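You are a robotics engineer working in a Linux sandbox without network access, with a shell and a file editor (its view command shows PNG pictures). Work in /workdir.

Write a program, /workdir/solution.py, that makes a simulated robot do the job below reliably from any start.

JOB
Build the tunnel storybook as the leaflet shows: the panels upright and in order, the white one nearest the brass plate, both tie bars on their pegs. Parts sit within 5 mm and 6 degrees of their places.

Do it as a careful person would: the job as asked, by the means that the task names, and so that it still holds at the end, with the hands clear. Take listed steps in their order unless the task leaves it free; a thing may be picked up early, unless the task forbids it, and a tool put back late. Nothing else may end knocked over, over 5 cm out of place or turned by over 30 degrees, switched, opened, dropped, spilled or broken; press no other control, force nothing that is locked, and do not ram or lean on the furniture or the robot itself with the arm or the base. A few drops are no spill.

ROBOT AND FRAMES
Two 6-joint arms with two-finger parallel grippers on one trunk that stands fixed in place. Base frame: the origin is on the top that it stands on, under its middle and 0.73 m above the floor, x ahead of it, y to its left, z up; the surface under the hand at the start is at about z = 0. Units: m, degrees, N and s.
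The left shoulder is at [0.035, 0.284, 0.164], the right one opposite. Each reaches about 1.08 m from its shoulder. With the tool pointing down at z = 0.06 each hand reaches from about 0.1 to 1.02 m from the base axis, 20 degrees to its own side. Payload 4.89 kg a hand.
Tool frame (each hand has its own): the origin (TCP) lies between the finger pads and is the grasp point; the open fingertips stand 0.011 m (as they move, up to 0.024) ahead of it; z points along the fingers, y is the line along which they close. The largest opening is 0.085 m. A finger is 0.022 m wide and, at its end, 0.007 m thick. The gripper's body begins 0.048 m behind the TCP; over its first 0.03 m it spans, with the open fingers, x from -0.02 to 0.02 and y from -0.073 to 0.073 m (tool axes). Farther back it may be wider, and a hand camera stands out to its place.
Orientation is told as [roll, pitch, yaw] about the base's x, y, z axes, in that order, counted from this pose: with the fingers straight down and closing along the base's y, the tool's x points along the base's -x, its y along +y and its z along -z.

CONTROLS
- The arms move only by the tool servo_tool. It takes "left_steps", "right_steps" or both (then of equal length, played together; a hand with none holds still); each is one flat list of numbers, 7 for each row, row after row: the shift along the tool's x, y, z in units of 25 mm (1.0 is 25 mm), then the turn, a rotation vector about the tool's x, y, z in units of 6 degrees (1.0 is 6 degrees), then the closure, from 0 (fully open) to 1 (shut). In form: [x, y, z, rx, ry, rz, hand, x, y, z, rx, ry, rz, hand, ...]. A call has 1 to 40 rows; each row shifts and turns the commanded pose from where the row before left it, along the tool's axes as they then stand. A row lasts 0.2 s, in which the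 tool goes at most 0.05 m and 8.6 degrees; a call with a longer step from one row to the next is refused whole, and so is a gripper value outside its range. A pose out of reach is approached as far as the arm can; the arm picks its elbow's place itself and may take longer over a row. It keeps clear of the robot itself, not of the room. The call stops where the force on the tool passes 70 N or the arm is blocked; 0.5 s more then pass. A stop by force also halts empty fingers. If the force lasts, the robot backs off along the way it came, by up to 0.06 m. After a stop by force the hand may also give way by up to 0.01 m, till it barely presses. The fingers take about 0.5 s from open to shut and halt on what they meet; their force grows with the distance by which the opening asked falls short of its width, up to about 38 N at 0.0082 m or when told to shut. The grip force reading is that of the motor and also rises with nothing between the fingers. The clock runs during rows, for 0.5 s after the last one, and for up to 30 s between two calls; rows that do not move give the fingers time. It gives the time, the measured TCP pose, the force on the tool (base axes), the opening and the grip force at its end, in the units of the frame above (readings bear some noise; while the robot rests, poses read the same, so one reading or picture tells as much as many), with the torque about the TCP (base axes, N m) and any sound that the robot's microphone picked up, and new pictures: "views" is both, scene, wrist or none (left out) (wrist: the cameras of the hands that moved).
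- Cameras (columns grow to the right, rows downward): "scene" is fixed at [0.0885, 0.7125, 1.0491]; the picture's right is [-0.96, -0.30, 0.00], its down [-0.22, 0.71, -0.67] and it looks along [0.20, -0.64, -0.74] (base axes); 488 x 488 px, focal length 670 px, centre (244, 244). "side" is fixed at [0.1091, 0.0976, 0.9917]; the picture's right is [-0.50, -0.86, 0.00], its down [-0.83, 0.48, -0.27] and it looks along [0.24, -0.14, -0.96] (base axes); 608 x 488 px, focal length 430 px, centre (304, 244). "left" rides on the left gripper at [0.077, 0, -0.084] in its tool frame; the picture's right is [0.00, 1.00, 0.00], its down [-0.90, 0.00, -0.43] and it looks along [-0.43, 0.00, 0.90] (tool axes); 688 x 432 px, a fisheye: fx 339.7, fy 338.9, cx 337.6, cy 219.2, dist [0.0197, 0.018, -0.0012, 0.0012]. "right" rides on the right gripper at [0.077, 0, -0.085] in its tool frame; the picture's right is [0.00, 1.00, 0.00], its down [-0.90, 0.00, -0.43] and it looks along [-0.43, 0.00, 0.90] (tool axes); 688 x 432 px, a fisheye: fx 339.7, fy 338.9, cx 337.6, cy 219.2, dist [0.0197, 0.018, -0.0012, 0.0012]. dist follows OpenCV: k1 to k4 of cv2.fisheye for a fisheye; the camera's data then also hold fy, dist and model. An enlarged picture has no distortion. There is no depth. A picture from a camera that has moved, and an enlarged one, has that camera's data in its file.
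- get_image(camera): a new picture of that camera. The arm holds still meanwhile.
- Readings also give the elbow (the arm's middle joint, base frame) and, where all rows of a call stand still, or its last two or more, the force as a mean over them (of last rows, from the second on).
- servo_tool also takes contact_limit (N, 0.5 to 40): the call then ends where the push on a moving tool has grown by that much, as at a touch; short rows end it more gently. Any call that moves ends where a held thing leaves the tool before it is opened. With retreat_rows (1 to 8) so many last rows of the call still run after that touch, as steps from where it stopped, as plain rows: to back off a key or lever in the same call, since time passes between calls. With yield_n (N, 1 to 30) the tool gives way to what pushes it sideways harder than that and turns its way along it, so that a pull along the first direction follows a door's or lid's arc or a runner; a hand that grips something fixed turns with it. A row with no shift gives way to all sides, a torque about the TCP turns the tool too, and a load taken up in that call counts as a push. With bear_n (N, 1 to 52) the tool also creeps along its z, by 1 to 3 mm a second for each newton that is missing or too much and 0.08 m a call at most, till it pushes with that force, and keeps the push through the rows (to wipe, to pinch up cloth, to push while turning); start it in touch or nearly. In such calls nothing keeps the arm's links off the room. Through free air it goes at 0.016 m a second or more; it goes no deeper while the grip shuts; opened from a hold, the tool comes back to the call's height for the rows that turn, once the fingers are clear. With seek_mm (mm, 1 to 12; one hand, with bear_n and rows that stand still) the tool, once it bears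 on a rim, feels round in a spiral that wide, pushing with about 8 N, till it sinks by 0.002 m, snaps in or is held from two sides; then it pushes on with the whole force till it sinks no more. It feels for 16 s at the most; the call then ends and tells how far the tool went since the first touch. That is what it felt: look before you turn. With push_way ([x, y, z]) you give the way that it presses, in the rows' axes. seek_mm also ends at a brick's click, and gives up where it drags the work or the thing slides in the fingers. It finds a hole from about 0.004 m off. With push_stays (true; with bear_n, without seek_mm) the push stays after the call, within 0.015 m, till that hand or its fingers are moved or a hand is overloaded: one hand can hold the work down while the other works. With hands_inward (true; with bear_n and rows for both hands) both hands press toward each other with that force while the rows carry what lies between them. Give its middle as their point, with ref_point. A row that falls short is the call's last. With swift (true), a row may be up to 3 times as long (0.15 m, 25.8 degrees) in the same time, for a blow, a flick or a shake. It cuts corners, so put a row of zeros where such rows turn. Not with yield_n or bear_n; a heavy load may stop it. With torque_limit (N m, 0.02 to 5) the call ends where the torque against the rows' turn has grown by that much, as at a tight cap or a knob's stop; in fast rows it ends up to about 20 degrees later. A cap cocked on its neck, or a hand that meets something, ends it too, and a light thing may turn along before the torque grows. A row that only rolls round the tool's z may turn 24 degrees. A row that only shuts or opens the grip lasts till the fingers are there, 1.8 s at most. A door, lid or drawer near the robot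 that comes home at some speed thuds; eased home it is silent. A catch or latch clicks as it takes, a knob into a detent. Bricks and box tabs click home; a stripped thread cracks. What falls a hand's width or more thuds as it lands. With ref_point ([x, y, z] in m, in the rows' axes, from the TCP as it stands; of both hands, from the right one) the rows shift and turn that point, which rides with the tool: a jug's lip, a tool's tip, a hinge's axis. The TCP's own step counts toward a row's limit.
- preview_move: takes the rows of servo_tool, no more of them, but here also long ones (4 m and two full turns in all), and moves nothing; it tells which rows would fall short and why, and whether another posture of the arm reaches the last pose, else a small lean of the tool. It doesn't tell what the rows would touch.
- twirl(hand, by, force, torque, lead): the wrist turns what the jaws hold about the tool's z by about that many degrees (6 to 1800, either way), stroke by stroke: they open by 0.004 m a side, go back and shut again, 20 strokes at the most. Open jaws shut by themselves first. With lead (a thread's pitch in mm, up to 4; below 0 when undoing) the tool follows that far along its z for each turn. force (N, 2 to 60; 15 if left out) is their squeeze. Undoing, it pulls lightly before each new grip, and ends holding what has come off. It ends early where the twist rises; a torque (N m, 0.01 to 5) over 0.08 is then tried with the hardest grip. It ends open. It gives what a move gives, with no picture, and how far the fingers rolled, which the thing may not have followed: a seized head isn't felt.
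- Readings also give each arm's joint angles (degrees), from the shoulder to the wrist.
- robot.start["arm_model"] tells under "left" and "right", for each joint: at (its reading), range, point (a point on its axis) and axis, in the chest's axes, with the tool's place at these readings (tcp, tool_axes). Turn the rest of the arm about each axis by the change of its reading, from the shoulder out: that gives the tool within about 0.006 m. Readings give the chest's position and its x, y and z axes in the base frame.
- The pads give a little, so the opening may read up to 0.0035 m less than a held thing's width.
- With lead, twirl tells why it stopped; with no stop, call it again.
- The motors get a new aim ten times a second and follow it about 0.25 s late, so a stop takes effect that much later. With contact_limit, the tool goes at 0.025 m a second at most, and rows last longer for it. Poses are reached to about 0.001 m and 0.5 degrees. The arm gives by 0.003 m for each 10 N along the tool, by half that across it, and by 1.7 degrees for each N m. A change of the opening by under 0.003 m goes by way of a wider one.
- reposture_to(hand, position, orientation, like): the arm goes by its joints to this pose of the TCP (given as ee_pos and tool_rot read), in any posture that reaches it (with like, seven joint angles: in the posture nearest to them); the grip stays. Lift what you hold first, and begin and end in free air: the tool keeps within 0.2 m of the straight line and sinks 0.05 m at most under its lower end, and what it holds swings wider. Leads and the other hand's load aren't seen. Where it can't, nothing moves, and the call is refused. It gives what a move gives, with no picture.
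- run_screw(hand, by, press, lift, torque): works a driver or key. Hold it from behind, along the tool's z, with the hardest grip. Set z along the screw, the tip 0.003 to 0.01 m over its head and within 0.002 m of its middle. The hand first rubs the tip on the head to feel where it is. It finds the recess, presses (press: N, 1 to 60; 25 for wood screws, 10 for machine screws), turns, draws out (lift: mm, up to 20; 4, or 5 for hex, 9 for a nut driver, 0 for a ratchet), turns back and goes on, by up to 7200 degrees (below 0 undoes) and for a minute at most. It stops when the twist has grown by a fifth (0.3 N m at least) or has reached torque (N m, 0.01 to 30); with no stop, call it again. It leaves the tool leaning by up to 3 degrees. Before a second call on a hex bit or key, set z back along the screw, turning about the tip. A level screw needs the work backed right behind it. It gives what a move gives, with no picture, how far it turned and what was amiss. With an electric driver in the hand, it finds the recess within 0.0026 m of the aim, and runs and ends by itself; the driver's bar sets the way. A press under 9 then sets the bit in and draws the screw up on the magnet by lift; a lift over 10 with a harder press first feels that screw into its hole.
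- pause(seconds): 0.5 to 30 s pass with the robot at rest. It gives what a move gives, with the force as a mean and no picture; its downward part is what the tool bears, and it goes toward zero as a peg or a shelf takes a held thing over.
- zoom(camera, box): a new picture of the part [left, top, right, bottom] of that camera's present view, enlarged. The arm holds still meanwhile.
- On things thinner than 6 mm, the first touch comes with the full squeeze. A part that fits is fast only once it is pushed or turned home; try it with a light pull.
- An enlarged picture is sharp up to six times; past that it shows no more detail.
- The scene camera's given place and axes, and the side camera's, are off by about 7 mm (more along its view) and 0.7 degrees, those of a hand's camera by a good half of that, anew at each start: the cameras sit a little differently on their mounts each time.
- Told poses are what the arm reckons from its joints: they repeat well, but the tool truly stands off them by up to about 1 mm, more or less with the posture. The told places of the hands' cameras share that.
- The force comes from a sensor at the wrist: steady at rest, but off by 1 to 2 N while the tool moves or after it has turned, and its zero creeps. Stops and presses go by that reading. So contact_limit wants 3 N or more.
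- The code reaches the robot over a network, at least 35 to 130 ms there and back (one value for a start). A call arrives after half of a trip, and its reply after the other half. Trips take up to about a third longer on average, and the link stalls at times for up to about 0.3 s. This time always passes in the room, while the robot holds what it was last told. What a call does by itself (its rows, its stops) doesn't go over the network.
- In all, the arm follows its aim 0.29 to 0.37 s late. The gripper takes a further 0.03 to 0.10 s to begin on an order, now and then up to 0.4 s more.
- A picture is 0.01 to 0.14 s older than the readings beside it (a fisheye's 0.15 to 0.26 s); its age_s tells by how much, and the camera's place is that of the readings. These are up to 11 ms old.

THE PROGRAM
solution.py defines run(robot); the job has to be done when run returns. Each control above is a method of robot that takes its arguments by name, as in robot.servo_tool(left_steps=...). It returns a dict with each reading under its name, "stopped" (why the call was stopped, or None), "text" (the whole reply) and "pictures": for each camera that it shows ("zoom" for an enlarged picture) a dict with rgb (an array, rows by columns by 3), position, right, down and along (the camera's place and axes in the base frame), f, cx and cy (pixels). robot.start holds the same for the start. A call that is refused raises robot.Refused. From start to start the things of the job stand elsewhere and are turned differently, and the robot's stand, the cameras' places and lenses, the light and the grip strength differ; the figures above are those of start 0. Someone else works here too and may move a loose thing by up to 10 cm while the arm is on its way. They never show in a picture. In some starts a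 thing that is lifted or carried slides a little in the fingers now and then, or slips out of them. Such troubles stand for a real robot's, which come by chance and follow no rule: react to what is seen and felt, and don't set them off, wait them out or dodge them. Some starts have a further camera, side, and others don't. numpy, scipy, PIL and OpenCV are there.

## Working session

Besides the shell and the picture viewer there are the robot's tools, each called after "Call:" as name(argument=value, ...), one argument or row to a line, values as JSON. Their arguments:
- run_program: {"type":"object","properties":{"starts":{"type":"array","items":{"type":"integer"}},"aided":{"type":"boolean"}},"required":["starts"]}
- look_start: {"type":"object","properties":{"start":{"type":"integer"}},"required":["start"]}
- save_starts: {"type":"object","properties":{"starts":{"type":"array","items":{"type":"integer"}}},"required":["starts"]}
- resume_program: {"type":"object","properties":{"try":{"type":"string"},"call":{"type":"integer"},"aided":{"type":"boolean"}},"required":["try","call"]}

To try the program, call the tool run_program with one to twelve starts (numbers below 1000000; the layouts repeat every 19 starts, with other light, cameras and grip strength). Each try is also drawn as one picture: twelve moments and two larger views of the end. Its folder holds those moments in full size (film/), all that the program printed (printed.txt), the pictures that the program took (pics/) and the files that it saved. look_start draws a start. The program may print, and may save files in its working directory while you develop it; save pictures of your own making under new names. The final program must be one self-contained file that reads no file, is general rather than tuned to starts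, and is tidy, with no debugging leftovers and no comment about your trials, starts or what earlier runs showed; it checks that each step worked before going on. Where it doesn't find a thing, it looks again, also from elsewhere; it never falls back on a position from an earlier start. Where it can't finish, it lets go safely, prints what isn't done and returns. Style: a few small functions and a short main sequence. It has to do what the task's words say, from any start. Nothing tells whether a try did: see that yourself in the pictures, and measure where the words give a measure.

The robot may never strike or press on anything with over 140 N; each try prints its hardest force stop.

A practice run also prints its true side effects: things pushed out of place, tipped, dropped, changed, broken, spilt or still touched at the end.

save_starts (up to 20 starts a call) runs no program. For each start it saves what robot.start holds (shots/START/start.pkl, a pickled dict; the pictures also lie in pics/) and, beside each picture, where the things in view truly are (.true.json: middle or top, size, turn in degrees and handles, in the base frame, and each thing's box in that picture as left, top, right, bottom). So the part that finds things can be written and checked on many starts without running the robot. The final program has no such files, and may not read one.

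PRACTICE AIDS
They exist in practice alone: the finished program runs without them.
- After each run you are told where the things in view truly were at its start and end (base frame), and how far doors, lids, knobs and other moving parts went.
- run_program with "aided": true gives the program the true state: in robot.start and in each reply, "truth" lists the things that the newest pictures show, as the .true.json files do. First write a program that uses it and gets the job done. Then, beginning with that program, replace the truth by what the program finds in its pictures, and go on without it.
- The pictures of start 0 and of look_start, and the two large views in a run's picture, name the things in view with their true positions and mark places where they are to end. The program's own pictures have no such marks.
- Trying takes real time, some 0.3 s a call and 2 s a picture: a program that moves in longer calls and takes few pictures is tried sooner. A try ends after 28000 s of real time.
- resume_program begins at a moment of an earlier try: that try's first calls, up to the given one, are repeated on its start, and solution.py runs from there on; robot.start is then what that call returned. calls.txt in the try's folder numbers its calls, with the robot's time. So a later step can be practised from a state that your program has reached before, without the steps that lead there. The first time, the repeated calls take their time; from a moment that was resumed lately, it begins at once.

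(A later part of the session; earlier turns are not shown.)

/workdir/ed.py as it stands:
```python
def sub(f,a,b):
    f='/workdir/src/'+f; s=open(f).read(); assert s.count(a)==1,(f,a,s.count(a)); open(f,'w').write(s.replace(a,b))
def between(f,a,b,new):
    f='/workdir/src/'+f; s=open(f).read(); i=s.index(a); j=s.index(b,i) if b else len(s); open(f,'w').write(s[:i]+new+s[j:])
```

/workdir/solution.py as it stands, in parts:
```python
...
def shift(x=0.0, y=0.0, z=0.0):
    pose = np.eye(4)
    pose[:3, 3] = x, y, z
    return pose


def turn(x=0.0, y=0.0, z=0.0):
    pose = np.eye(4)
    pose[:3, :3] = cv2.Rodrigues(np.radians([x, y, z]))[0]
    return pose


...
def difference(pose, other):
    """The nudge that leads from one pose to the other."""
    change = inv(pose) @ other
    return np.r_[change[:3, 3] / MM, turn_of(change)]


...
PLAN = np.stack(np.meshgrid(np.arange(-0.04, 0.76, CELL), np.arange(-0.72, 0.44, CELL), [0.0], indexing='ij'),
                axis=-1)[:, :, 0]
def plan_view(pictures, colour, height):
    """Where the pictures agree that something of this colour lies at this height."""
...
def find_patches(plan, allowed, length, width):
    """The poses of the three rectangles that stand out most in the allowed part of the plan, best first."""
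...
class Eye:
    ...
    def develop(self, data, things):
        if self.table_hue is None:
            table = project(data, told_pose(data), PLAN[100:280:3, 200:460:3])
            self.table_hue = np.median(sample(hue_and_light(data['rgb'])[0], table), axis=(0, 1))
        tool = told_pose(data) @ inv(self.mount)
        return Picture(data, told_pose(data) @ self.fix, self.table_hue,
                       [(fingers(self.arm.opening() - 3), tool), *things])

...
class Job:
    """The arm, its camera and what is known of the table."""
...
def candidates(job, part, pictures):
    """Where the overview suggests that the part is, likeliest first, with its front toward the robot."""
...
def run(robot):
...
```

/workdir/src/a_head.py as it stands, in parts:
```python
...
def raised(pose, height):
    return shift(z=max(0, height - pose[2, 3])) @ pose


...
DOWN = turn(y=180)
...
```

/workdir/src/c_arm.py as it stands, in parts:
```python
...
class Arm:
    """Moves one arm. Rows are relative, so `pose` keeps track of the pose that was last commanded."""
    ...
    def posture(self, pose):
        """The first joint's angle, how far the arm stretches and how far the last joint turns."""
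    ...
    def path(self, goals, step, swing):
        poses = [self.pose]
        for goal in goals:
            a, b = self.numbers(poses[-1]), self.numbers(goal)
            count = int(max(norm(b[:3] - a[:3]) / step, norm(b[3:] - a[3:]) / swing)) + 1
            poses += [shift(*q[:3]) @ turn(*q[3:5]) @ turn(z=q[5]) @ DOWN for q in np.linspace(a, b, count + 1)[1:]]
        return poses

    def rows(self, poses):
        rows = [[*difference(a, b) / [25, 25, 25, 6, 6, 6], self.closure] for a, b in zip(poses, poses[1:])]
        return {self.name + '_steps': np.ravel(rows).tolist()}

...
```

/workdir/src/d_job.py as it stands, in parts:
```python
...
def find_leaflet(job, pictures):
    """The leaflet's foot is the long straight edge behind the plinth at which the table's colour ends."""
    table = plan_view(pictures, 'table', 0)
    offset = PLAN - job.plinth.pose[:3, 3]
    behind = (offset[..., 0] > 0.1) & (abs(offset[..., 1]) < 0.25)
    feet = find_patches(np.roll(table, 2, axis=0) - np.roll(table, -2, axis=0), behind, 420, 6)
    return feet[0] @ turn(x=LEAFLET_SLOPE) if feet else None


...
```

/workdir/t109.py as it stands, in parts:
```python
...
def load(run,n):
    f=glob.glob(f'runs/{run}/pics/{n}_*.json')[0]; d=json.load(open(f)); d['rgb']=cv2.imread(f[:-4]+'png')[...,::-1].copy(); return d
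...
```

```bash
cd /workdir && cat src/e_build.py src/f_main.py
```

```text
# ---------------------------------------------------------------- choosing a grip

def grips(arm, part, pose):
    """The tool's poses in a part's frame by which it may be held, each with its awkwardness, plainest first."""
    options, kind, heading = [], part.kind, arm.numbers(arm.pose)[5]
    for x, lean, yaw in itertools.product(span(51, 17), span(24, 8), (0, 180)):
        if abs(x) < kind.length / 2 - 22:
            tips = nudge([x, kind.grip[0], kind.grip[1] + 0.19 * abs(lean), 0, lean, 0])
            grip = tips @ nudge([0, 0, 24, 0, 0, yaw]) @ DOWN
            swing = abs(arm.numbers(pose @ grip)[5] - heading)
            facing = (part.place @ grip)[0, 0]  # errors cancel if the hand faces as when it measured the plinth
            options.append((abs(x) / 17 + abs(lean) / 10 + swing / 400 + facing / 2, grip))
    return sorted(options, key=lambda option: option[0])


def filled(shape):
    """Points that fill the shape's pieces, at most 8 mm apart."""
    return np.vstack([block(*(np.linspace(low, high, int((high - low) / 8) + 2)
                              for low, high in zip(piece.min(axis=0) / MM, piece.max(axis=0) / MM)))
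                      for piece in shape])


def meets(points, things, margin):
    """Whether any point lies in or under one of these (shape, pose) pairs."""
    for shape, pose in things:
        local, corners = apply(inv(pose), points), np.vstack(shape)
        if np.any(np.all(local < corners.max(axis=0) + margin, axis=1)
                  & np.all(local[:, :2] > corners.min(axis=0)[:2] - margin, axis=1)):
            return True
    return False


def upright(part):
    """The part's pose when stood straight; drawn out at a lean, it would wedge in its slot and lift the rack."""
    pivot = shift(z=-SIDE.height * MM if part.kind is SIDE else 0)  # of a thin panel only the top is seen well
    return level(part.pose @ pivot) @ inv(pivot)


def carried(kind, pose):
    return raised(pose, CLEAR_HEIGHT + max(kind.height, 40) * MM)


def drawn_clear(job, kind, pose):
    """A pose just above this one from which the part can rise without catching on the trunk or an arm's base."""
    pose = shift(z=8 * MM) @ pose
    for centre, radius in (([0, 0], 0.085), (job.arm.root[:2], 0.125), (job.other_arm.root[:2], 0.125)):
        away = min(apply(pose, block(span(kind.length / 2, 4), [0], [0]))[:, :2] - centre, key=norm)
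        if kind is BAR and norm(away) < radius:
            pose = shift(*away * (radius / norm(away) - 1)) @ pose
    return pose


def choose_grip(job, part, goal):
    """The plainest grip that leaves room round the hand and lets the arm reach all the way."""
    kind, hand = part.kind, filled(fingers(part.kind.opening) + WRIST)
    way = [carried(kind, part.pose), part.pose, carried(kind, drawn_clear(job, kind, part.pose)),
           carried(kind, goal), goal]
    options = itertools.product(grips(job.arm, part, part.pose), (10, 5, 2, -1))
    for (_, grip), room in sorted(options, key=lambda option: option[0][0] - option[1] / 4):
        if (not meets(apply(part.pose @ grip, hand), job.around(part), room * MM)
                and job.arm.reaches(*(pose @ grip for pose in way))):
            return grip
    raise Trouble(f'the hand cannot get at the {part.name}')


# ---------------------------------------------------------------- looking at one part

def recognise(picture, part, shape, pose):
    """The part's pose in a picture that shows it standing near this pose, or None."""
    roll, least = (0, 1.2) if part.kind is BAR else (3, 1.1)
    if part.kind is BAR:  # with one end hidden, its middle may be far from where it seemed to be
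        pose, _ = rough_fit(picture, shape, pose, part.colour, [72, 14, 0, 0, 0, 6], [3, 2, 1, 1, 1, 1.5])
    pose, score = rough_fit(picture, shape, pose, part.colour, [18, 14, 0, roll, 0, 6], [3, 1, 1, 3, 1, 1])
    pose, share = fine_fit(picture, shape, pose, [3, 3, 0.1, roll / 3, 0, 2])
    top = picture.project(apply(pose, block(span(48, 4), [0], [0])))
    colours = LEAFLET_ORDER if part.kind is PANEL else [part.colour]
    colour = max(colours, key=lambda name: sample(picture.likeness(name), top).mean())
    return pose if colour == part.colour and score + share > least else None


def inspect(job, part, pose):
    """The part's pose from one or two close looks at where it should be, or None."""
    aim = level(pose) @ shift(y=0.035 if part.kind is PANEL else 0)  # a panel is seen a little from its front
    views = (raised(aim @ turn(*turn_of(grip)) @ shift(-0.02, 0, -0.135), CLEAR_HEIGHT + 0.02)
             for _, grip in grips(job.arm, part, aim))
    hand = filled(fingers(85) + WRIST)
    views = (view for view in views if not meets(apply(view, hand), job.around(part), 0) and job.arm.reaches(view))
    shapes = [BAR.shape, BAR_ON_EDGE] if pose[2, 3] < BAR.width * MM else [part.kind.shape]
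    for view in itertools.islice(views, 2):
        job.arm.move(view, opening=85)
        picture = job.eye.close_up(apply(pose, np.vstack(part.kind.shape)), job.around(part))
        for shape in shapes:
            seen = recognise(picture, part, shape, level(pose))
            if seen is not None:
                return seen
    return None


def guesses(job, part):
    """Where the part was last seen or left, then where new overviews suggest that it is."""
    if part.pose is not None:
        yield part.pose
    for yaw in (0, 90):
        find_parts(job, overview(job, yaw))
        yield from part.guesses


def locate(job, part):
    for guess in guesses(job, part):
        pose = inspect(job, part, guess)
        if pose is not None:
            return pose
    raise Trouble(f'the {part.name} was not found')


def toppled_pose(job, part, grip):
    """The pose of a panel that has toppled from its slot and lies flat on the rack, or None."""
    job.arm.move(raised(part.pose @ grip, 0.22), opening=85)
    for way in (1, -1):
        pose = part.pose @ nudge([0, PANEL.height * way, -76, -90 * way, 0, 0])
        picture = job.eye.close_up(apply(pose, PANEL.shape[0]), job.around(part))
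        pose, score = rough_fit(picture, PANEL.shape[:1], pose, part.colour, [16, 0, 22, 0, 6, 0], [2, 1, 2, 1, 2, 1])
        if score > 0.6:
            return pose
    return None


def held_pose(job, part, expected):
    """The held part's pose in the tool's frame, for it may have slid between the pads."""
    kind = part.kind
    if kind is PANEL:  # seen edge-on it cannot be measured, but its grooves guide it
        return expected
    job.arm.move(job.arm.pose @ expected @ shift(x=np.copysign(0.03, expected[0, 0])) @ inv(expected))
    picture = job.eye.close_up(apply(job.arm.pose @ expected, np.vstack(kind.shape)))
    start = job.eye.tool_in(picture) @ expected
    pose, score = rough_fit(picture, kind.shape, start, part.colour,
                            [6, 1.5, -kind.grip[1], 0, 0, 0], [1.5, 0.75, 2, 1, 1, 1])
    pose, share = fine_fit(picture, kind.shape, pose, [2, 0.5, 2, 0.2, 0.2, 0.3])
    if score < 0.4 or share < 0.5:
        raise Trouble('it does not sit squarely in the fingers')
    return expected @ nudge(difference(start, pose) * [1, 0, 1, 0, 0, 0])


# ---------------------------------------------------------------- moving one part

def tip_over(arm):
    """With one rising fingertip, rolls the bar between the open fingers from its narrow side onto its broad one."""
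    for aside, up in ((8, 8), (28, 8)):
        arm.touch(shift(z=up * MM) @ arm.pose @ shift(y=aside * MM), 6)


def stand_up(arm, slot, toppled, grip):
    """Wedges a toppled panel's foot down behind the rail of its slot, then pushes its risen far edge up and over."""
    along, middle, _ = apply(inv(slot) @ toppled, [0, 0, -PANEL.height / 2 * MM]) / MM
    way = np.sign(middle)

    def hand_at(aside, down, roll=-5):
        return slot @ nudge([along, aside * way, -down, roll * way, 0, 0]) @ grip

    arm.move(hand_at(abs(middle) + 8, -40, 6), opening=80)
    arm.touch(hand_at(abs(middle) + 8, 69, 6), 3)
    for aside in (66, 71, 76):
        if arm.pose[2, 3] > hand_at(aside, 64)[2, 3]:  # the foot still rests on the rail
            arm.drag(hand_at(aside, 64))
    arm.move(hand_at(56, 69, 6), hand_at(56, 20, 6), step=0.005)
    arm.open_to(50)
    arc = (75, 20), (75, 49), (67, 49), (59, 34), (47, 19), (30, 8), (8, 0, 0)
    arm.move(*(hand_at(*point) for point in arc), step=0.005)


def pick(job, part, grip, toppled):
    arm, kind, tool = job.arm, part.kind, part.pose @ grip
    arm.move(raised(tool, arm.pose[2, 3] - 0.02), raised(tool, CLEAR_HEIGHT), opening=kind.opening)
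    if toppled is None:
        arm.touch(tool, 6)
    else:
        stand_up(arm, part.pose, toppled, grip)
        tool = arm.pose
    if arm.measured()[2, 3] > tool[2, 3] + 3 * MM:
        raise Trouble('the fingers met something on their way')
    arm.open_to(0)
    width = arm.opening()
    if abs(width - kind.width) > 1.2:
        arm.open_to(max(kind.opening, width + 5))
        if kind is BAR and abs(width - BAR.height) < 1.2:
            tip_over(arm)
        raise Trouble(f'the fingers closed to {width:.0f} mm instead of {kind.width:.0f}')
    clear = drawn_clear(job, kind, tool @ inv(grip))
    arm.move(clear @ grip, carried(kind, clear) @ grip, step=0.025)


def lower(arm, seat):
    """Lowers the held part until it bears; returns how many mm the tool has stopped above the seat."""
    if not arm.touch(shift(z=seat[2, 3] - 10 * MM - arm.pose[2, 3]) @ arm.pose, 6):
        raise Trouble('nothing bears it at its place')
    if not arm.holds():
        raise Trouble('it slipped out of the fingers')
    return (arm.measured()[2, 3] - seat[2, 3]) / MM


def put(job, part, grip, goal):
    arm, kind, above = job.arm, part.kind, carried(part.kind, goal)
    for _ in range(1 if kind is PANEL else 3):
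        arm.move(above @ grip)
        part.pose, held = goal, held_pose(job, part, inv(grip))
        seat = goal @ inv(held)
        arm.move(above @ inv(held), shift(z=(kind.entry + 22) * MM) @ seat)
        gap = lower(arm, seat)
        if kind is not PANEL and gap > 0.6 * kind.entry and arm.feel_round():
            gap = lower(arm, seat)
        if gap < kind.slack:
            return arm.open_to(kind.release)
        arm.move(raised(arm.pose, (above @ grip)[2, 3]), step=0.02)
    raise Trouble('it does not go in')


def put_back(job, part, grip, origin):
    """Sets the held part down where it came from, to be gripped afresh."""
    arm, above = job.arm, carried(part.kind, drawn_clear(job, part.kind, origin)) @ grip
    arm.move(raised(arm.pose, above[2, 3]), above, step=0.025)
    for _ in range(4):
        arm.touch(shift(z=-above[2, 3]) @ above, 4)
        gap = arm.measured()[2, 3] - (origin @ grip)[2, 3]
        if part.kind is BAR or not arm.holds() or gap < 8 * MM or arm.feel_round():
            break
    arm.open_to(part.kind.release)
    part.pose = shift(*(above @ inv(grip) - origin)[:2, 3]) @ origin


def sits(pose, goal):
    miss = min((difference(goal, pose @ turn(z=yaw)) for yaw in (0, 180)), key=norm)
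    return norm(miss[:3]) < 4 and norm(miss[3:]) < 3


def bring(job, part, goal):
    """Looks at the part and moves it, over again until it is seen to sit at the goal."""
    toppled = None
    for attempt in itertools.count():
        if toppled is None:
            part.pose = locate(job, part)
        if sits(part.pose, goal):
            return
        if attempt == 5:
            raise Trouble(f'five tries did not bring the {part.name} to its place')
        origin = part.pose = upright(part)
        grip = choose_grip(job, part, goal)
        try:
            pick(job, part, grip, toppled)
            put(job, part, grip, goal)
        except Trouble as trouble:
            print(f'{part.name}: {trouble}')
            if job.arm.holds():
                put_back(job, part, grip, origin)
        job.arm.move(raised(job.arm.pose, CLEAR_HEIGHT + 0.025), step=0.02)
        toppled = toppled_pose(job, part, grip) if part.kind is PANEL and part.pose is not goal else None


def set_bars_aside(job):
    """Moves a bar to a free spot if the finished book would stand in the hand's way."""
    book = [(part.kind.shape, job.goal(part)) for part in job.parts]
    for bar in job.parts:
        if bar.kind is BAR and bar.pose is not None:
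            if meets(apply(bar.pose @ DOWN, filled(fingers(BAR.opening))), book, 12 * MM):
                bring(job, bar, free_spot(job, bar))


# ---------------------------------------------------------------- the job

def let_go(arm):
    """Sets down whatever the hand still holds and lifts the hand clear."""
    if arm.holds():
        arm.touch(shift(z=-arm.pose[2, 3]) @ arm.pose, 5)
        arm.open_to(arm.opening() + 6)
    arm.move(raised(arm.pose, 0.32))


def run(robot):
    job = Job(robot)
    try:
        try:
            make_room(job)
            survey(job)
            set_bars_aside(job)
            for part in job.parts:
                bring(job, part, job.goal(part))
                part.built = True
        finally:
            let_go(job.arm)
    except (Trouble, robot.Refused) as trouble:
        print('Stopped:', trouble)
    missing = [part.name for part in job.parts if not part.built]
    print('Not in place: ' + ', '.join(missing) if missing else 'The storybook is built.')
```

```bash
cd /workdir && ls runs | wc -l && ls runs/067_start109 runs/067_start109/pics | head -80 && cat runs/067_start109/calls.txt | head -40 && ls shots | head -30
```

```text
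221
runs/067_start109:
calls.txt
film
film.png
pics
printed.txt
solution.py

runs/067_start109/pics:
000_left.json
000_left.png
000_right.json
000_right.png
000_scene.json
000_scene.png
000_side.json
000_side.png
007_left.json
007_left.png
010_left.json
010_left.png
014_left.json
014_left.png
017_left.json
017_left.png
021_left.json
021_left.png
023_zoom.json
023_zoom.png
026_zoom.json
026_zoom.png
028_zoom.json
028_zoom.png
031_zoom.json
031_zoom.png
033_zoom.json
033_zoom.png
036_zoom.json
036_zoom.png
038_zoom.json
038_zoom.png
040_zoom.json
040_zoom.png
044_zoom.json
044_zoom.png
047_zoom.json
047_zoom.png
052_left.json
052_left.png
056_left.json
056_left.png
059_left.json
059_left.png
062_left.json
062_left.png
066_left.json
066_left.png
070_zoom.json
070_zoom.png
073_zoom.json
073_zoom.png
077_zoom.json
077_zoom.png
080_zoom.json
080_zoom.png
083_zoom.json
083_zoom.png
087_zoom.json
087_zoom.png
092_left.json
092_left.png
096_left.json
096_left.png
099_left.json
099_left.png
102_left.json
102_left.png
105_left.json
105_left.png
109_zoom.json
1 2.5 s servo_tool
2 7.0 s servo_tool
3 8.4 s servo_tool
4 8.4 s preview_move
5 9.7 s servo_tool
6 9.8 s get_image
7 9.9 s preview_move
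8 12.0 s servo_tool
9 12.1 s get_image
10 12.2 s preview_move
11 14.1 s servo_tool
12 14.1 s get_image
13 14.2 s preview_move
14 16.1 s servo_tool
15 16.3 s get_image
16 16.4 s preview_move
17 18.7 s servo_tool
18 18.8 s get_image
19 23.0 s servo_tool
20 23.1 s zoom
21 27.1 s servo_tool
22 27.1 s zoom
23 29.2 s servo_tool
24 29.3 s zoom
25 33.0 s servo_tool
26 33.0 s zoom
27 35.2 s servo_tool
28 35.2 s zoom
29 39.4 s servo_tool
30 39.5 s zoom
31 41.6 s servo_tool
32 41.9 s zoom
33 44.2 s servo_tool
34 44.2 s zoom
35 74.3 s preview_move
36 76.4 s servo_tool
37 76.5 s zoom
38 77.4 s preview_move
39 79.0 s servo_tool
40 79.0 s zoom
0
1
10
11
12
13
14
15
16
17
18
2
3
4
5
6
7
8
9
```

```bash
cd /workdir && cat runs/067_start111/printed.txt | head -30; ls runs/067_start111; tail -5 runs/067_start111/calls.txt | cut -c1-200; ls runs/067_start111/pics | tail -30; cat mk.sh; cat src/y_test.py; cat src/z_debug.py
```

```text
back tie bar: the fingers closed to 0 mm instead of 14
Stopped: the hand cannot get at the back tie bar
Not in place: back tie bar, front tie bar
calls.txt
film
film.png
pics
printed.txt
solution.py
663 526.4 s preview_move
664 526.4 s preview_move
665 526.5 s preview_move
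666 526.6 s preview_move
667 528.5 s servo_tool
166_zoom.json
166_zoom.png
169_zoom.json
169_zoom.png
185_zoom.json
185_zoom.png
188_zoom.json
188_zoom.png
204_zoom.json
204_zoom.png
207_zoom.json
207_zoom.png
223_zoom.json
223_zoom.png
226_zoom.json
226_zoom.png
242_zoom.json
242_zoom.png
245_zoom.json
245_zoom.png
260_zoom.json
260_zoom.png
263_zoom.json
263_zoom.png
278_zoom.json
278_zoom.png
282_zoom.json
282_zoom.png
311_zoom.json
311_zoom.png
cd /workdir; if [ "$1" = final ]; then cat src/[a-x]_*.py > solution.py; else cat src/[a-z]_*.py > solution.py; fi; python -c "import solution"
_run0=run
def run(robot):
    _run0(robot)
    if not all(p.built for p in D.job.parts): LOG('TROUBLE',pic_id(D.job.eye.wide()))
    verdict(D.job)


# ---- development only
import pickle, time, traceback
np.set_printoptions(precision=1, suppress=True, linewidth=200)
class D: f=None; truth={}; pics=[]; rec=[]; t=0; job=None; n=0
def LOG(*a): print(*a, file=D.f, flush=True)
def note(r):
    D.t=r.get('t',D.t); by={}
    for t in r.get('truth') or []:
        if 'centre' in t and any(w in t['name'] for w in('painted','pleated','tie bar','plinth','slotted','storybook')): by.setdefault(t['name'],[]).append(t)
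    for n,ts in by.items():
        old=D.truth.get(n,[]); k=2 if any(w in n for w in('pleated','tie bar','slotted')) else 1
        if len(ts)<k:
            old=[o for o in old if norm(np.subtract(o['centre'],ts[0]['centre']))>0.004]
            old.sort(key=lambda o:-norm(np.subtract(o['centre'],ts[0]['centre']))); ts=ts+old[:1]
        if len(D.truth.get(n,[]))==k and D.job and D.job.arm.closure<1:
            for t in ts:
                if min(norm(np.subtract(o['centre'],t['centre'])) for o in D.truth[n])>0.008: LOG('  MOVED',D.n,n,[o['centre'] for o in D.truth[n]],'->',t['centre'],t['yaw'],t.get('tilt'))
        if 'slotted' in n and D.job and len(D.truth.get(n,[]))==2:
            for t in ts:
                dd=min((np.subtract(t['centre'],o['centre']) for o in D.truth[n]),key=norm)
                if norm(dd)>0.004: LOG('  RACK',D.n,dd[:2]/MM)
        D.truth[n]=ts
class Spy:
    def __init__(s,r): s.r=r; s.start=r.start; s.Refused=r.Refused; note(r.start)
    def __getattr__(s,n):
        def call(**k):
            r=getattr(s.r,n)(**k); D.n+=1; note(r)
            for p in (r.get('pictures') or {}).values(): p['call']=D.n; p['truth']=r.get('truth')
            if r.get('stopped') and 'changed by as much' not in r['stopped'] and 'it sank' not in r['stopped']: LOG('   STOP',D.n,r['stopped'])
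            for l in r['text'].split('\n'):
                if any(w in l for w in('sound','heard','thud','click')): LOG('   SOUND',D.n,l[:200])
            return r
        return call
def true_of(part,pose):
    key={id(SIDE):'pleated',id(BAR):'tie bar',id(PLINTH):'plinth'}.get(id(part.kind),part.colour+' painted')
    ts=[t for n,v in D.truth.items() if key in n for t in v]
    if not ts or pose is None: return None
    c=apply(pose,np.array({id(SIDE):[0,4.55,-50],id(BAR):[0,0,-5],id(PLINTH):[0,0,-13]}.get(id(part.kind),[0,0,-46]))*MM)
    t=min(ts,key=lambda t:norm(c-t['centre'])); yaw=np.degrees(np.arctan2(pose[1,0],pose[0,0]))
    return np.r_[(c-t['centre'])@pose[:3,:3]/MM,(yaw-t['yaw']+45)%90-45,t['tilt']]
def wrap(name,after):
    f=globals()[name]
    def g(*a,**k):
        try: r=f(*a,**k)
        except Trouble as e: LOG('  !',D.n,name,e); raise
        after(r,*a); return r
    globals()[name]=g
def pic_id(p):
    if not hasattr(p,'i'):
        p.i=p.data['call']; pickle.dump((p.data,p.camera,D.job.eye.table_hue,p.things),open('p%d.pkl'%p.i,'wb'))
    return p.i
def _rough(r,p,shape,pose,col,*trials): D.rec.append(('rough',pic_id(p),shape,pose,col,trials,r)); LOG('     rough',pic_id(p),col,'%.2f'%r[1],difference(pose,r[0]))
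def _fine(r,p,shape,pose,lee): D.rec.append(('fine',pic_id(p),shape,pose,lee,r)); LOG('     fine ',pic_id(p),'%.2f'%r[1],difference(pose,r[0]))
def _cand(r,job,part,pics): D.rec.append(('cand',[pic_id(p) for p in pics])); LOG('  cand',part.name,*[true_of(part,p) for p in r])
wrap('rough_fit',_rough); wrap('fine_fit',_fine); wrap('candidates',_cand)
wrap('calibrate',lambda r,job,g:LOG(' calib',difference(np.eye(4),job.eye.fix),true_of(job.plinth,job.plinth.pose),'hue %.2f %.2f'%tuple(job.eye.table_hue)))
wrap('choose_grip',lambda r,job,part,goal:LOG('  grip',np.r_[apply(r,[0,0,.024])[0]/MM,np.degrees(np.arcsin(r[0,2])),np.sign(r[0,0])]))
wrap('inspect',lambda r,job,part,*a:LOG('  seen',D.n,true_of(part,r)))
wrap('held_pose',lambda r,job,part,e:LOG('  held',D.n,difference(e,r)[[0,2,4]],'err',true_of(part,job.arm.measured()@r)))
_touch=Arm.touch
def touch(s,g,f):
    r=_touch(s,g,f); (r or s.closure==1) and LOG('  touch',int(r),'%.1f'%((s.measured()-g)[2,3]/MM)); return r
Arm.touch=touch
_play=Arm.play
def play(s,p,**k):
    r=_play(s,p,**k)
    if s.closure==1 and D.part:
        e=true_of(D.part,s.measured()@inv(D.grip))
        if e is not None and norm(e-D.e)>3.2: LOG('  SLID',D.n,-e,'w',s.opening(),'z %.3f'%s.pose[2,3]); D.e=e
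    if 'seek_mm' in k: LOG('  SEEK',s.reply['text'].split('first touch')[-1][:30])
    return r
Arm.play=play; D.part=None
_pick=pick
def pick(job,part,grip,top): D.part,D.grip,D.e=(part if top is None else None),grip,np.zeros(5); _pick(job,part,grip,top); D.part=part
_bring=bring
def bring(job,part,goal): LOG('#',D.n,part.name); return _bring(job,part,goal)
wrap('pick',lambda *a:0); wrap('put',lambda *a:0)
def verdict(job):
    if not D.truth: return
    P=D.truth['dark wooden plinth'][0]; P=shift(*P['centre'][:2],.032); bad=[]; worst=0
    for part in job.parts:
        e=true_of(part,P@part.place); worst=max(worst,norm(e[:3]))
        if norm(e[:3])>3.5 or max(abs(e[3:]))>3: bad.append((part.name,e))
    LOG('VERDICT','BAD' if bad else 'OK','%.1f'%worst,bad)
#MORE
_Job=Job
def Job(robot): D.job=_Job(robot); return D.job
_run=run
def run(robot):
    D.f=open('o.txt','w'); t0=time.time()
    try: _run(Spy(robot))
    except Exception: LOG(traceback.format_exc()); raise
    finally:
        LOG('END calls',D.n,'t',D.t,'real %d'%(time.time()-t0),'cpu %d'%time.process_time())
        if D.job: pickle.dump((D.rec,D.job.eye.fix,D.job.plinth.pose,D.truth,D.job.eye.mount),open('rec.pkl','wb'))
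```

```bash
cd /workdir && ls shots/0 shots/0/pics 2>/dev/null | head -20; python - <<'E'
import json,glob
for s in range(19):
    fs=glob.glob(f'shots/{s}/**/*scene*.true.json',recursive=True)
    d=json.load(open(fs[0]))
    ts=d if isinstance(d,list) else d.get('things',d)
    L=[t for t in ts if 'leaflet' in t['name']]; P=[t for t in ts if 'plinth' in t['name'] and 'centre' in t]
    print(s,[(t['centre'],t.get('yaw'),t.get('size')) for t in L],P[0]['centre'],P[0]['yaw'])
E
```

```text
shots/0:
pics
start.pkl

shots/0/pics:
000_left.json
000_left.png
000_left.true.json
000_right.json
000_right.png
000_right.true.json
000_scene.json
000_scene.png
000_scene.true.json
000_side.json
000_side.png
000_side.true.jsonTraceback (most recent call last):
  File "<stdin>", line 7, in <module>
IndexError: list index out of range
```

View /workdir/runs/067_start111/film.png

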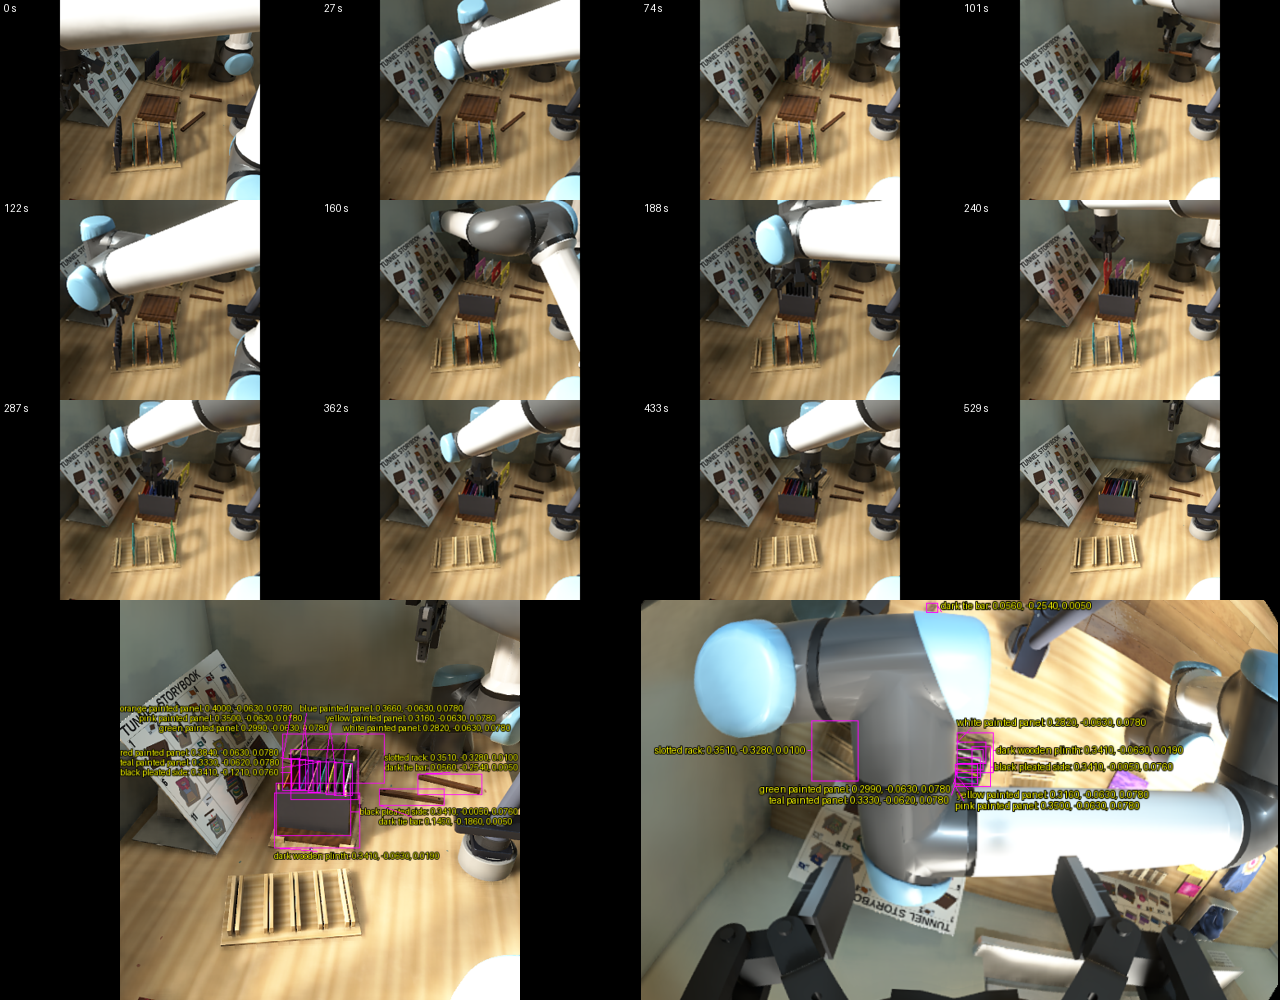

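```bash
cd /workdir && awk '{print $1,$2,$4}' runs/067_start111/calls.txt | awk '{ if ($3==p) {n++} else { if (p!="") print s"-"l, t, p, n; s=$1; n=1; p=$3; t=$2 } l=$1 } END {print s"-"l,t,p,n}' | awk '$4>2 || $3=="zoom"|| $3=="get_image"' | tr '\n' ';' | cut -c1-3000; echo; ls runs/067_start111/pics | grep png | tr '\n' ' '; python - <<'E'
import json,glob
d=json.load(open('shots/0/pics/000_scene.true.json'))
print(type(d), str(d)[:1500])
E
```

```text
1-3 2.5 servo_tool 3;6-6 9.5 get_image 1;9-9 11.7 get_image 1;12-12 13.8 get_image 1;15-15 15.8 get_image 1;18-18 18.3 get_image 1;20-20 22.9 zoom 1;22-22 27.0 zoom 1;24-24 29.1 zoom 1;26-26 32.9 zoom 1;28-28 35.1 zoom 1;30-30 39.2 zoom 1;32-32 41.4 zoom 1;34-34 43.8 zoom 1;37-37 76.2 zoom 1;38-53 76.8 preview_move 16;54-60 79.1 servo_tool 7;61-61 102.2 zoom 1;62-65 104.5 servo_tool 4;68-68 114.4 zoom 1;71-71 119.1 zoom 1;73-78 121.6 servo_tool 6;79-79 135.1 zoom 1;80-83 137.2 servo_tool 4;86-86 146.6 zoom 1;89-89 150.8 zoom 1;91-96 153.6 servo_tool 6;97-97 167.1 zoom 1;98-103 169.2 servo_tool 6;106-106 184.5 zoom 1;109-109 188.5 zoom 1;111-120 191.3 servo_tool 10;123-123 221.2 zoom 1;126-126 224.4 zoom 1;128-137 227.1 servo_tool 10;140-140 257.8 zoom 1;143-143 261.0 zoom 1;145-154 263.8 servo_tool 10;157-157 294.4 zoom 1;160-160 297.8 zoom 1;162-171 300.5 servo_tool 10;174-174 331.1 zoom 1;177-177 334.1 zoom 1;179-188 336.8 servo_tool 10;191-191 367.4 zoom 1;194-194 370.7 zoom 1;196-205 373.3 servo_tool 10;208-208 404.1 zoom 1;211-211 407.2 zoom 1;213-222 409.9 servo_tool 10;225-225 440.3 zoom 1;228-228 443.5 zoom 1;230-239 446.1 servo_tool 10;242-242 476.8 zoom 1;245-245 480.9 zoom 1;246-265 481.5 preview_move 20;266-271 484.1 servo_tool 6;274-274 504.6 zoom 1;275-666 505.1 preview_move 392;

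000_left.png 000_right.png 000_scene.png 000_side.png 007_left.png 011_left.png 014_left.png 017_left.png 021_left.png 023_zoom.png 026_zoom.png 028_zoom.png 031_zoom.png 033_zoom.png 036_zoom.png 038_zoom.png 040_zoom.png 044_zoom.png 072_zoom.png 081_zoom.png 084_zoom.png 094_zoom.png 102_zoom.png 106_zoom.png 115_zoom.png 126_zoom.png 130_zoom.png 146_zoom.png 149_zoom.png 166_zoom.png 169_zoom.png 185_zoom.png 188_zoom.png 204_zoom.png 207_zoom.png 223_zoom.png 226_zoom.png 242_zoom.png 245_zoom.png 260_zoom.png 263_zoom.png 278_zoom.png 282_zoom.png 311_zoom.png <class 'dict'> {'time_s': 0.0, 'things': [{'name': 'black pleated side', 'centre': [0.457, 0.128, 0.069], 'size': [0.014, 0.142, 0.128], 'yaw': 167.0, 'tilt': 3, 'foot_top_z': [0.005, 0.133], 'box': [107, 321, 159, 384]}, {'name': 'black pleated side', 'centre': [0.452, -0.294, 0.069], 'size': [0.014, 0.142, 0.128], 'yaw': 176.0, 'tilt': 3, 'foot_top_z': [0.005, 0.133], 'box': [202, 143, 234, 225]}, {'name': 'white painted panel', 'centre': [0.357, -0.288, 0.051], 'size': [0.119, 0.002, 0.092], 'yaw': -94.0, 'tilt': 0, 'foot_top_z': [0.005, 0.097], 'box': [249, 169, 270, 233]}, {'name': 'green painted panel', 'centre': [0.277, 0.169, 0.051], 'size': [0.119, 0.002, 0.092], 'yaw': -103.0, 'tilt': 0, 'foot_top_z': [0.005, 0.097], 'box': [208, 364, 246, 429]}, {'name': 'yellow painted panel', 'centre': [0.268, -0.283, 0.051], 'size': [0.119, 0.002, 0.092], 'yaw': -94.0, 'tilt': 0, 'foot_top_z': [0.005, 0.097], 'box': [289, 180, 309, 244]}, {'name': 'teal painted panel', 'centre': [0.409, 0.139, 0.051], 'size': [0.119, 0.002, 0.092], 'yaw': -103.0, 'tilt': 0, 'foot_top_z': [0.005, 0.097], 'box': [140, 334, 182, 393]}, {'name': 'pink painted panel', 'centre': [0.402, -0.291, 0.051], 'size': [0.119, 0.002, 0.092],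 'yaw': -94.0, 'tilt': 0, 'foot_top_z': [0.005, 0.097], 'box': [229, 164, 250, 227]}, {'name': 'blue painted panel', 'centre': [0.321, 0.159, 0.051], 'size': [0.119, 0.002, 0.092], 'yaw': -103.0, 'tilt': 0, 'foot_top_z': [0.005, 0.097], 'box': [185, 354, 224, 416]}, {'name': 'red painted 
```

```bash
cd /workdir && python - <<'E'
import cv2,numpy as np,pickle
ims=[cv2.imread(f'runs/067_start111/pics/{n}_zoom.png') for n in (282,311)]
H=400
cv2.imwrite('b111.png',np.hstack([cv2.resize(i,(int(i.shape[1]*H/i.shape[0]),H)) for i in ims]))
s=pickle.load(open('shots/16/start.pkl','rb'))
for n in('left','right'): print(np.add(s['arm_model'][n]['point'][0],s['chest position']))
import json
for t in json.load(open('shots/16/pics/000_scene.true.json'))['things']: print(t['name'],t.get('centre'),t.get('size'),t.get('yaw')) if 'panel' not in t['name'] else 0
E
```

```text
[0.0599 0.42   0.1642]
[ 0.0599 -0.42    0.1642]
black pleated side [0.431, 0.191, 0.069] [0.014, 0.142, 0.128] -164.0
black pleated side [0.433, -0.35, 0.069] [0.014, 0.142, 0.128] 166.0
dark tie bar [0.191, -0.019, 0.005] [0.148, 0.014, 0.01] -124.0
dark tie bar [0.145, -0.186, 0.005] [0.148, 0.014, 0.01] 175.0
storybook leaflet [0.605, -0.14, 0.133] [0.42, 0.193, 0.265] -93.0
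slotted rack [0.349, -0.328, 0.01] [0.15, 0.23, 0.02] -104.0
dark wooden plinth [0.34, -0.062, 0.019] [0.156, 0.156, 0.026] -90.0
brown front cover [0.49, 0.442, 0.014] [0.129, 0.059, 0.008] -90.0
```

View /workdir/b111.png

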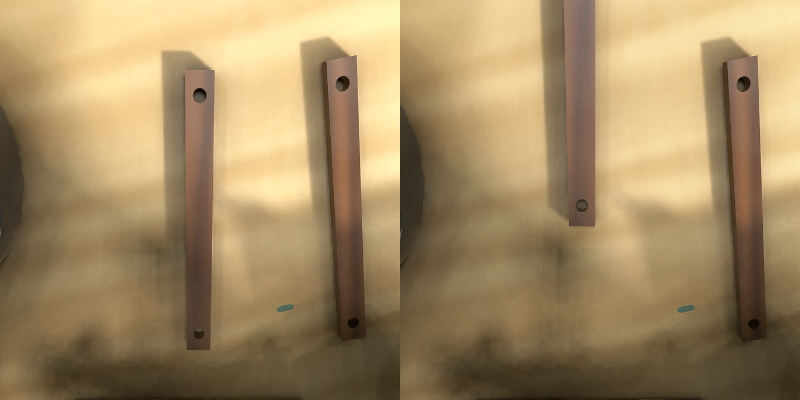

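```bash
cd /workdir && cat > tleaf.py <<'E'
import json,glob,pickle,sys,cv2,re,numpy as np
from multiprocessing import Pool
from solution import *
cv2.setNumThreads(1)
def truth(s,word):
    for f in glob.glob(f'shots/{s%19}/pics/*.true.json'):
        for t in json.load(open(f))['things']:
            if word in t['name'] and 'centre' in t: return t
def load(f):
    d=json.load(open(f)); d['rgb']=cv2.imread(f[:-4]+'png')[...,::-1].copy(); return d
class R: start=pickle.load(open('shots/0/start.pkl','rb'))
def one(run):
    s=int(run.split('start')[1]); fs=sorted(f for f in glob.glob(run+'/pics/*_left.json') if '000_' not in f)
    fs=[f for f in fs if int(f.split('/')[-1][:3])<24]
    P,L=truth(s,'plinth'),truth(s,'leaflet')
    if len(fs)!=5 or not P or not L: return None
    job=Job(R); pics=[job.eye.develop(load(f),[]) for f in fs]
    table=plan_view(pics,'table',0)
    return run,table.astype(np.float16),P,L
if __name__=='__main__':
    runs=[r for r in sorted(glob.glob('runs/*start*')) if int(r.split('/')[1][:3]) in (27,28,37,40,50,51,55,67)]
    with Pool(4) as p: out=[o for o in p.map(one,runs) if o]
    pickle.dump(out,open('leaf.pkl','wb')); print(len(runs),len(out))
    for s in range(19):
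        P,L=truth(s,'plinth'),truth(s,'leaflet'); print(s,P and (P['centre'],P['yaw']),L and (L['centre'],L['yaw']))
E
nproc; time python tleaf.py
```

```text
2
88 32
0 None ([0.624, -0.062, 0.133], -90.0)
1 ([0.39, -0.062, 0.019], -90.0) ([0.671, -0.031, 0.133], -89.0)
2 None ([0.572, -0.192, 0.133], -92.0)
3 None ([0.674, -0.112, 0.133], -90.0)
4 ([0.39, -0.062, 0.019], -90.0) ([0.672, -0.067, 0.133], -90.0)
5 None ([0.608, -0.098, 0.133], -88.0)
6 ([0.34, -0.062, 0.019], -90.0) ([0.617, 0.008, 0.133], -89.0)
7 ([0.34, -0.062, 0.019], -90.0) ([0.617, -0.106, 0.133], -90.0)
8 ([0.39, -0.062, 0.019], -90.0) ([0.663, -0.075, 0.133], -86.0)
9 None ([0.624, -0.062, 0.133], -90.0)
10 None ([0.674, -0.112, 0.133], -90.0)
11 None ([0.662, -0.157, 0.133], -91.0)
12 None ([0.624, -0.062, 0.133], -90.0)
13 None ([0.669, -0.139, 0.133], -88.0)
14 None ([0.654, -0.12, 0.133], -89.0)
15 None ([0.607, -0.095, 0.133], -89.0)
16 ([0.34, -0.062, 0.019], -90.0) ([0.605, -0.14, 0.133], -93.0)
17 None ([0.617, -0.018, 0.133], -89.0)
18 ([0.39, -0.112, 0.019], -90.0) ([0.657, -0.034, 0.133], -86.0)
real	0m33.643s
user	0m52.036s
sys	0m2.420s
```

```bash
cd /workdir && python - <<'E'
from ed import *
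sub('tleaf.py',"if len(fs)!=5 or not P or not L: return None","if len(fs)!=5 or not L: return None")
sub('tleaf.py',"    return run,table","    P=candidates(job,job.plinth,pics)[0]\n    return run,table")
sub('tleaf.py',"Pool(4)","Pool(2)")
sub('tleaf.py',"    for s in range(19):","    for s in range(0):")
E
time python tleaf.py; cat > tleaf2.py <<'E'
import pickle,numpy as np,sys
from multiprocessing import Pool
from solution import *
cv2.setNumThreads(1)
def one(o):
    run,table,P,L=o; table=np.float32(table); offset=PLAN-P[:3,3]
    T=shift(*L['centre'][:2])@turn(z=L['yaw']+180)@shift(y=.0965)
    edge=np.roll(table,2,axis=0)-np.roll(table,-2,axis=0); res=[]
    for m in ((offset[...,0]>.1)&(abs(offset[...,1])<.25),(offset[...,0]>.13)&(abs(offset[...,1])<.13)):
        f=find_patches(edge,m,420,6)
        res.append(difference(T,f[0])[[0,1,5]].round() if f else None)
    return run,res,(T[:2,3]-P[:2,3]).round(3)
if __name__=='__main__':
    with Pool(2) as p: rs=p.map(one,pickle.load(open('leaf.pkl','rb')))
    for k in (0,1):
        a=np.array([r[1][k] for r in rs if r[1][k] is not None]); print(len(a),len(rs),a.min(0),a.max(0),np.median(a,0))
        for r in rs:
            if r[1][k] is None or abs(r[1][k][1]-np.median(a[:,1]))>10 or abs(r[1][k][0])>70: print('  ',r)
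    a=np.array([r[2] for r in rs]); print(a.min(0),a.max(0))
E
time python tleaf2.py
```

```text
88 32
0 None ([0.624, -0.062, 0.133], -90.0)
1 ([0.39, -0.062, 0.019], -90.0) ([0.671, -0.031, 0.133], -89.0)
2 None ([0.572, -0.192, 0.133], -92.0)
3 None ([0.674, -0.112, 0.133], -90.0)
4 ([0.39, -0.062, 0.019], -90.0) ([0.672, -0.067, 0.133], -90.0)
5 None ([0.608, -0.098, 0.133], -88.0)
6 ([0.34, -0.062, 0.019], -90.0) ([0.617, 0.008, 0.133], -89.0)
7 ([0.34, -0.062, 0.019], -90.0) ([0.617, -0.106, 0.133], -90.0)
8 ([0.39, -0.062, 0.019], -90.0) ([0.663, -0.075, 0.133], -86.0)
9 None ([0.624, -0.062, 0.133], -90.0)
10 None ([0.674, -0.112, 0.133], -90.0)
11 None ([0.662, -0.157, 0.133], -91.0)
12 None ([0.624, -0.062, 0.133], -90.0)
13 None ([0.669, -0.139, 0.133], -88.0)
14 None ([0.654, -0.12, 0.133], -89.0)
15 None ([0.607, -0.095, 0.133], -89.0)
16 ([0.34, -0.062, 0.019], -90.0) ([0.605, -0.14, 0.133], -93.0)
17 None ([0.617, -0.018, 0.133], -89.0)
18 ([0.39, -0.112, 0.019], -90.0) ([0.657, -0.034, 0.133], -86.0)Traceback (most recent call last):
  File "<stdin>", line 2, in <module>
  File "/workdir/ed.py", line 2, in sub
    f='/workdir/src/'+f; s=open(f).read(); assert s.count(a)==1,(f,a,s.count(a)); open(f,'w').write(s.replace(a,b))
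                           ~~~~^^^
FileNotFoundError: [Errno 2] No such file or directory: '/workdir/src/tleaf.py'

real	0m38.830s
user	0m52.683s
sys	0m2.284s
multiprocessing.pool.RemoteTraceback: 
"""
Traceback (most recent call last):
  File "/workdir/tleaf2.py", line 6, in one
    run,table,P,L=o; table=np.float32(table); offset=PLAN-P[:3,3]
                                                          ~^^^^^^
KeyError: (slice(None, 3, None), 3)
"""

The above exception was the direct cause of the following exception:

Traceback (most recent call last):
  File "/workdir/tleaf2.py", line 14, in <module>
    with Pool(2) as p: rs=p.map(one,pickle.load(open('leaf.pkl','rb')))
                          ~~~~~^^^^^^^^^^^^^^^^^^^^^^^^^^^^^^^^^^^^^^^^
KeyError: (slice(None, 3, None), 3)

real	0m1.033s
user	0m0.633s
sys	0m0.141s
```

```bash
cd /workdir && python - <<'E'
from ed import *
sub('../tleaf.py',"if len(fs)!=5 or not P or not L: return None","if len(fs)!=5 or not L: return None")
sub('../tleaf.py',"    return run,table","    P=candidates(job,job.plinth,pics)[0]\n    return run,table")
sub('../tleaf.py',"Pool(4)","Pool(2)")
sub('../tleaf.py',"    for s in range(19):","    for s in range(0):")
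E
time python tleaf.py; time python tleaf2.py
```

```text
88 88
88 88 [-243.   -9.   -1.] [130.  70.   8.] [ 1. -1.  0.]
   ('runs/040_start71', [array([130.,   3.,   2.]), array([130.,   3.,   2.])], array([ 0.168, -0.014]))
   ('runs/067_start109', [array([-243.,   70.,    8.]), array([ 4.,  7., -4.])], array([ 0.166, -0.004]))
   ('runs/067_start113', [array([123.,  -2.,  -1.]), array([51., -1.,  2.])], array([0.171, 0.073]))
   ('runs/067_start115', [array([73.,  3., -1.]), array([73.,  3., -1.])], array([0.189, 0.027]))
88 88 [-59.  -9.  -4.] [130.   9.   2.] [ 1.5 -1.   0. ]
   ('runs/040_start71', [array([130.,   3.,   2.]), array([130.,   3.,   2.])], array([ 0.168, -0.014]))
   ('runs/067_start115', [array([73.,  3., -1.]), array([73.,  3., -1.])], array([0.189, 0.027]))
[ 0.162 -0.079] [0.195 0.073]
real	3m49.438s
user	6m13.139s
sys	0m9.041s

real	2m8.008s
user	3m57.254s
sys	0m9.150s
```

```bash
cd /workdir && python - <<'E'
from ed import *
sub('d_job.py',"(offset[..., 0] > 0.1) & (abs(offset[..., 1]) < 0.25)","(offset[..., 0] > 0.13) & (abs(offset[..., 1]) < 0.13)")
E
cat y_resume5.txt src/y_resume5.txt 2>/dev/null; echo ------; cat y_resume6.txt src/y_resume6.txt 2>/dev/null; ls . src
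```

```text
def resumed(robot,ref):
    import glob
    robot.start['arm_model']=pickle.load(open(glob.glob('/workdir/shots/*/start.pkl')[0],'rb'))['arm_model']
    robot.start['pictures']=robot.get_image(camera='left')['pictures']
    job=Job(robot); rec=pickle.load(open('/workdir/runs/%s/rec.pkl'%ref,'rb'))
    job.eye.fix,job.plinth.pose=rec[1],rec[2]
    job.arm.move(raised(job.arm.pose,.3)); job.leaflet=find_leaflet(job,overview(job)); LOG('calib',job.leaflet[:3,3]*1000)
    return job
def run(robot):
    job=resumed(robot,'052_start93')
    for p in job.parts[:-1]: p.built,p.pose=True,job.goal(p)
    job.parts[-1].pose=nudge([135,6,10,0,0,4])
    try: bring(job,job.parts[-1],job.goal(job.parts[-1]))
    except Trouble as t: print(t)
------
def run(robot):
    import glob
    robot.start['arm_model']=pickle.load(open(glob.glob('/workdir/shots/*/start.pkl')[0],'rb'))['arm_model']
    robot.start['pictures']=robot.get_image(camera='left')['pictures']
    job=Job(robot); job.arm.move(raised(job.arm.pose,.3)); pics=overview(job)
    job.plinth.pose=shift(*D.truth['dark wooden plinth'][0]['centre'][:2],.032)
    job.leaflet=find_leaflet(job,pics); LOG('calib',job.leaflet[:3,3]*1000)
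    for p in job.parts:
        e=true_of(p,job.goal(p))
        if e is not None and norm(e[:3])<4: p.built,p.pose=True,job.goal(p)
    find_parts(job,pics)
    p=next(p for p in job.parts if not p.built)
    try: bring(job,p,job.goal(p))
    except Trouble as t: print(t)
    let_go(job.arm)
.:
X.npy
a.png
b.png
b111.png
base.py
c.png
c1.py
c2.py
c3.py
c4.py
e1.py
ed.py
ev.sh
flat3.png
held_data.py
leaf.pkl
lst.py
lst2.py
mk.sh
mos.py
motion.py
off.py
old
pics
pr.sh
runs
sc.py
sc2.py
sh.sh
sheet.py
shots
show.py
solution.py
src
st.sh
start0
t1.py
t10.py
t109.py
t11.py
t2.py
t3.py
t4.py
t5.py
t6.py
t7.py
t8.py
t9.py
t_bar.py
t_mv.py
t_side.py
t_top.py
tleaf.py
tleaf2.py
v100.png
v87.png
v93.png
v93b.png
vis.py
y_edge.txt
y_flat.txt
y_flat2.txt
y_inject.txt
y_keep.txt
y_main.txt
y_resume.txt
y_resume2.txt
y_resume3.txt
y_resume4.txt
y_resume5.txt
y_resume6.txt
y_seek.txt
z_topple.txt

src:
a_head.py
b_vision.py
c_arm.py
d_job.py
e_build.py
f_main.py
y_test.py
z_debug.py
```

```bash
cd /workdir && cat > src/y_test.py <<'E'
def run(robot):
    import glob, collections, re
    robot.start['arm_model']=pickle.load(open(glob.glob('/workdir/shots/*/start.pkl')[0],'rb'))['arm_model']
    arm=Arm(robot,'left'); seen=set()
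    for z in (0.025,0.2):
      for pitch,yaw in ((0,0),(0,90),(0,-90),(24,0),(24,180),(40,0)):
        LOG('z',z,'pitch',pitch,'yaw',yaw)
        for y in (-0.1,-0.18,-0.26,-0.34):
            row=''
            for x in (0.02,0.05,0.08,0.11,0.14,0.17,0.2):
                g=shift(x,y,z)@turn(y=pitch)@turn(z=yaw)@DOWN
                t=robot.preview_move(**arm.rows(arm.path([raised(g,.2),g],.15,30)))['text']
                ok='every row is in reach' in t; _,st,tw=arm.posture(g)
                row+=('.' if ok else 'X')+('s' if st>.805 else ' ')+('t' if tw>168 else ' ')
                k=re.sub(r'[-\d.]+','',t)[:90]
                if not ok and k not in seen: seen.add(k); print(t[:500])
            LOG('  ',y,row)
E
sh mk.sh
```

```text
(no output)
```

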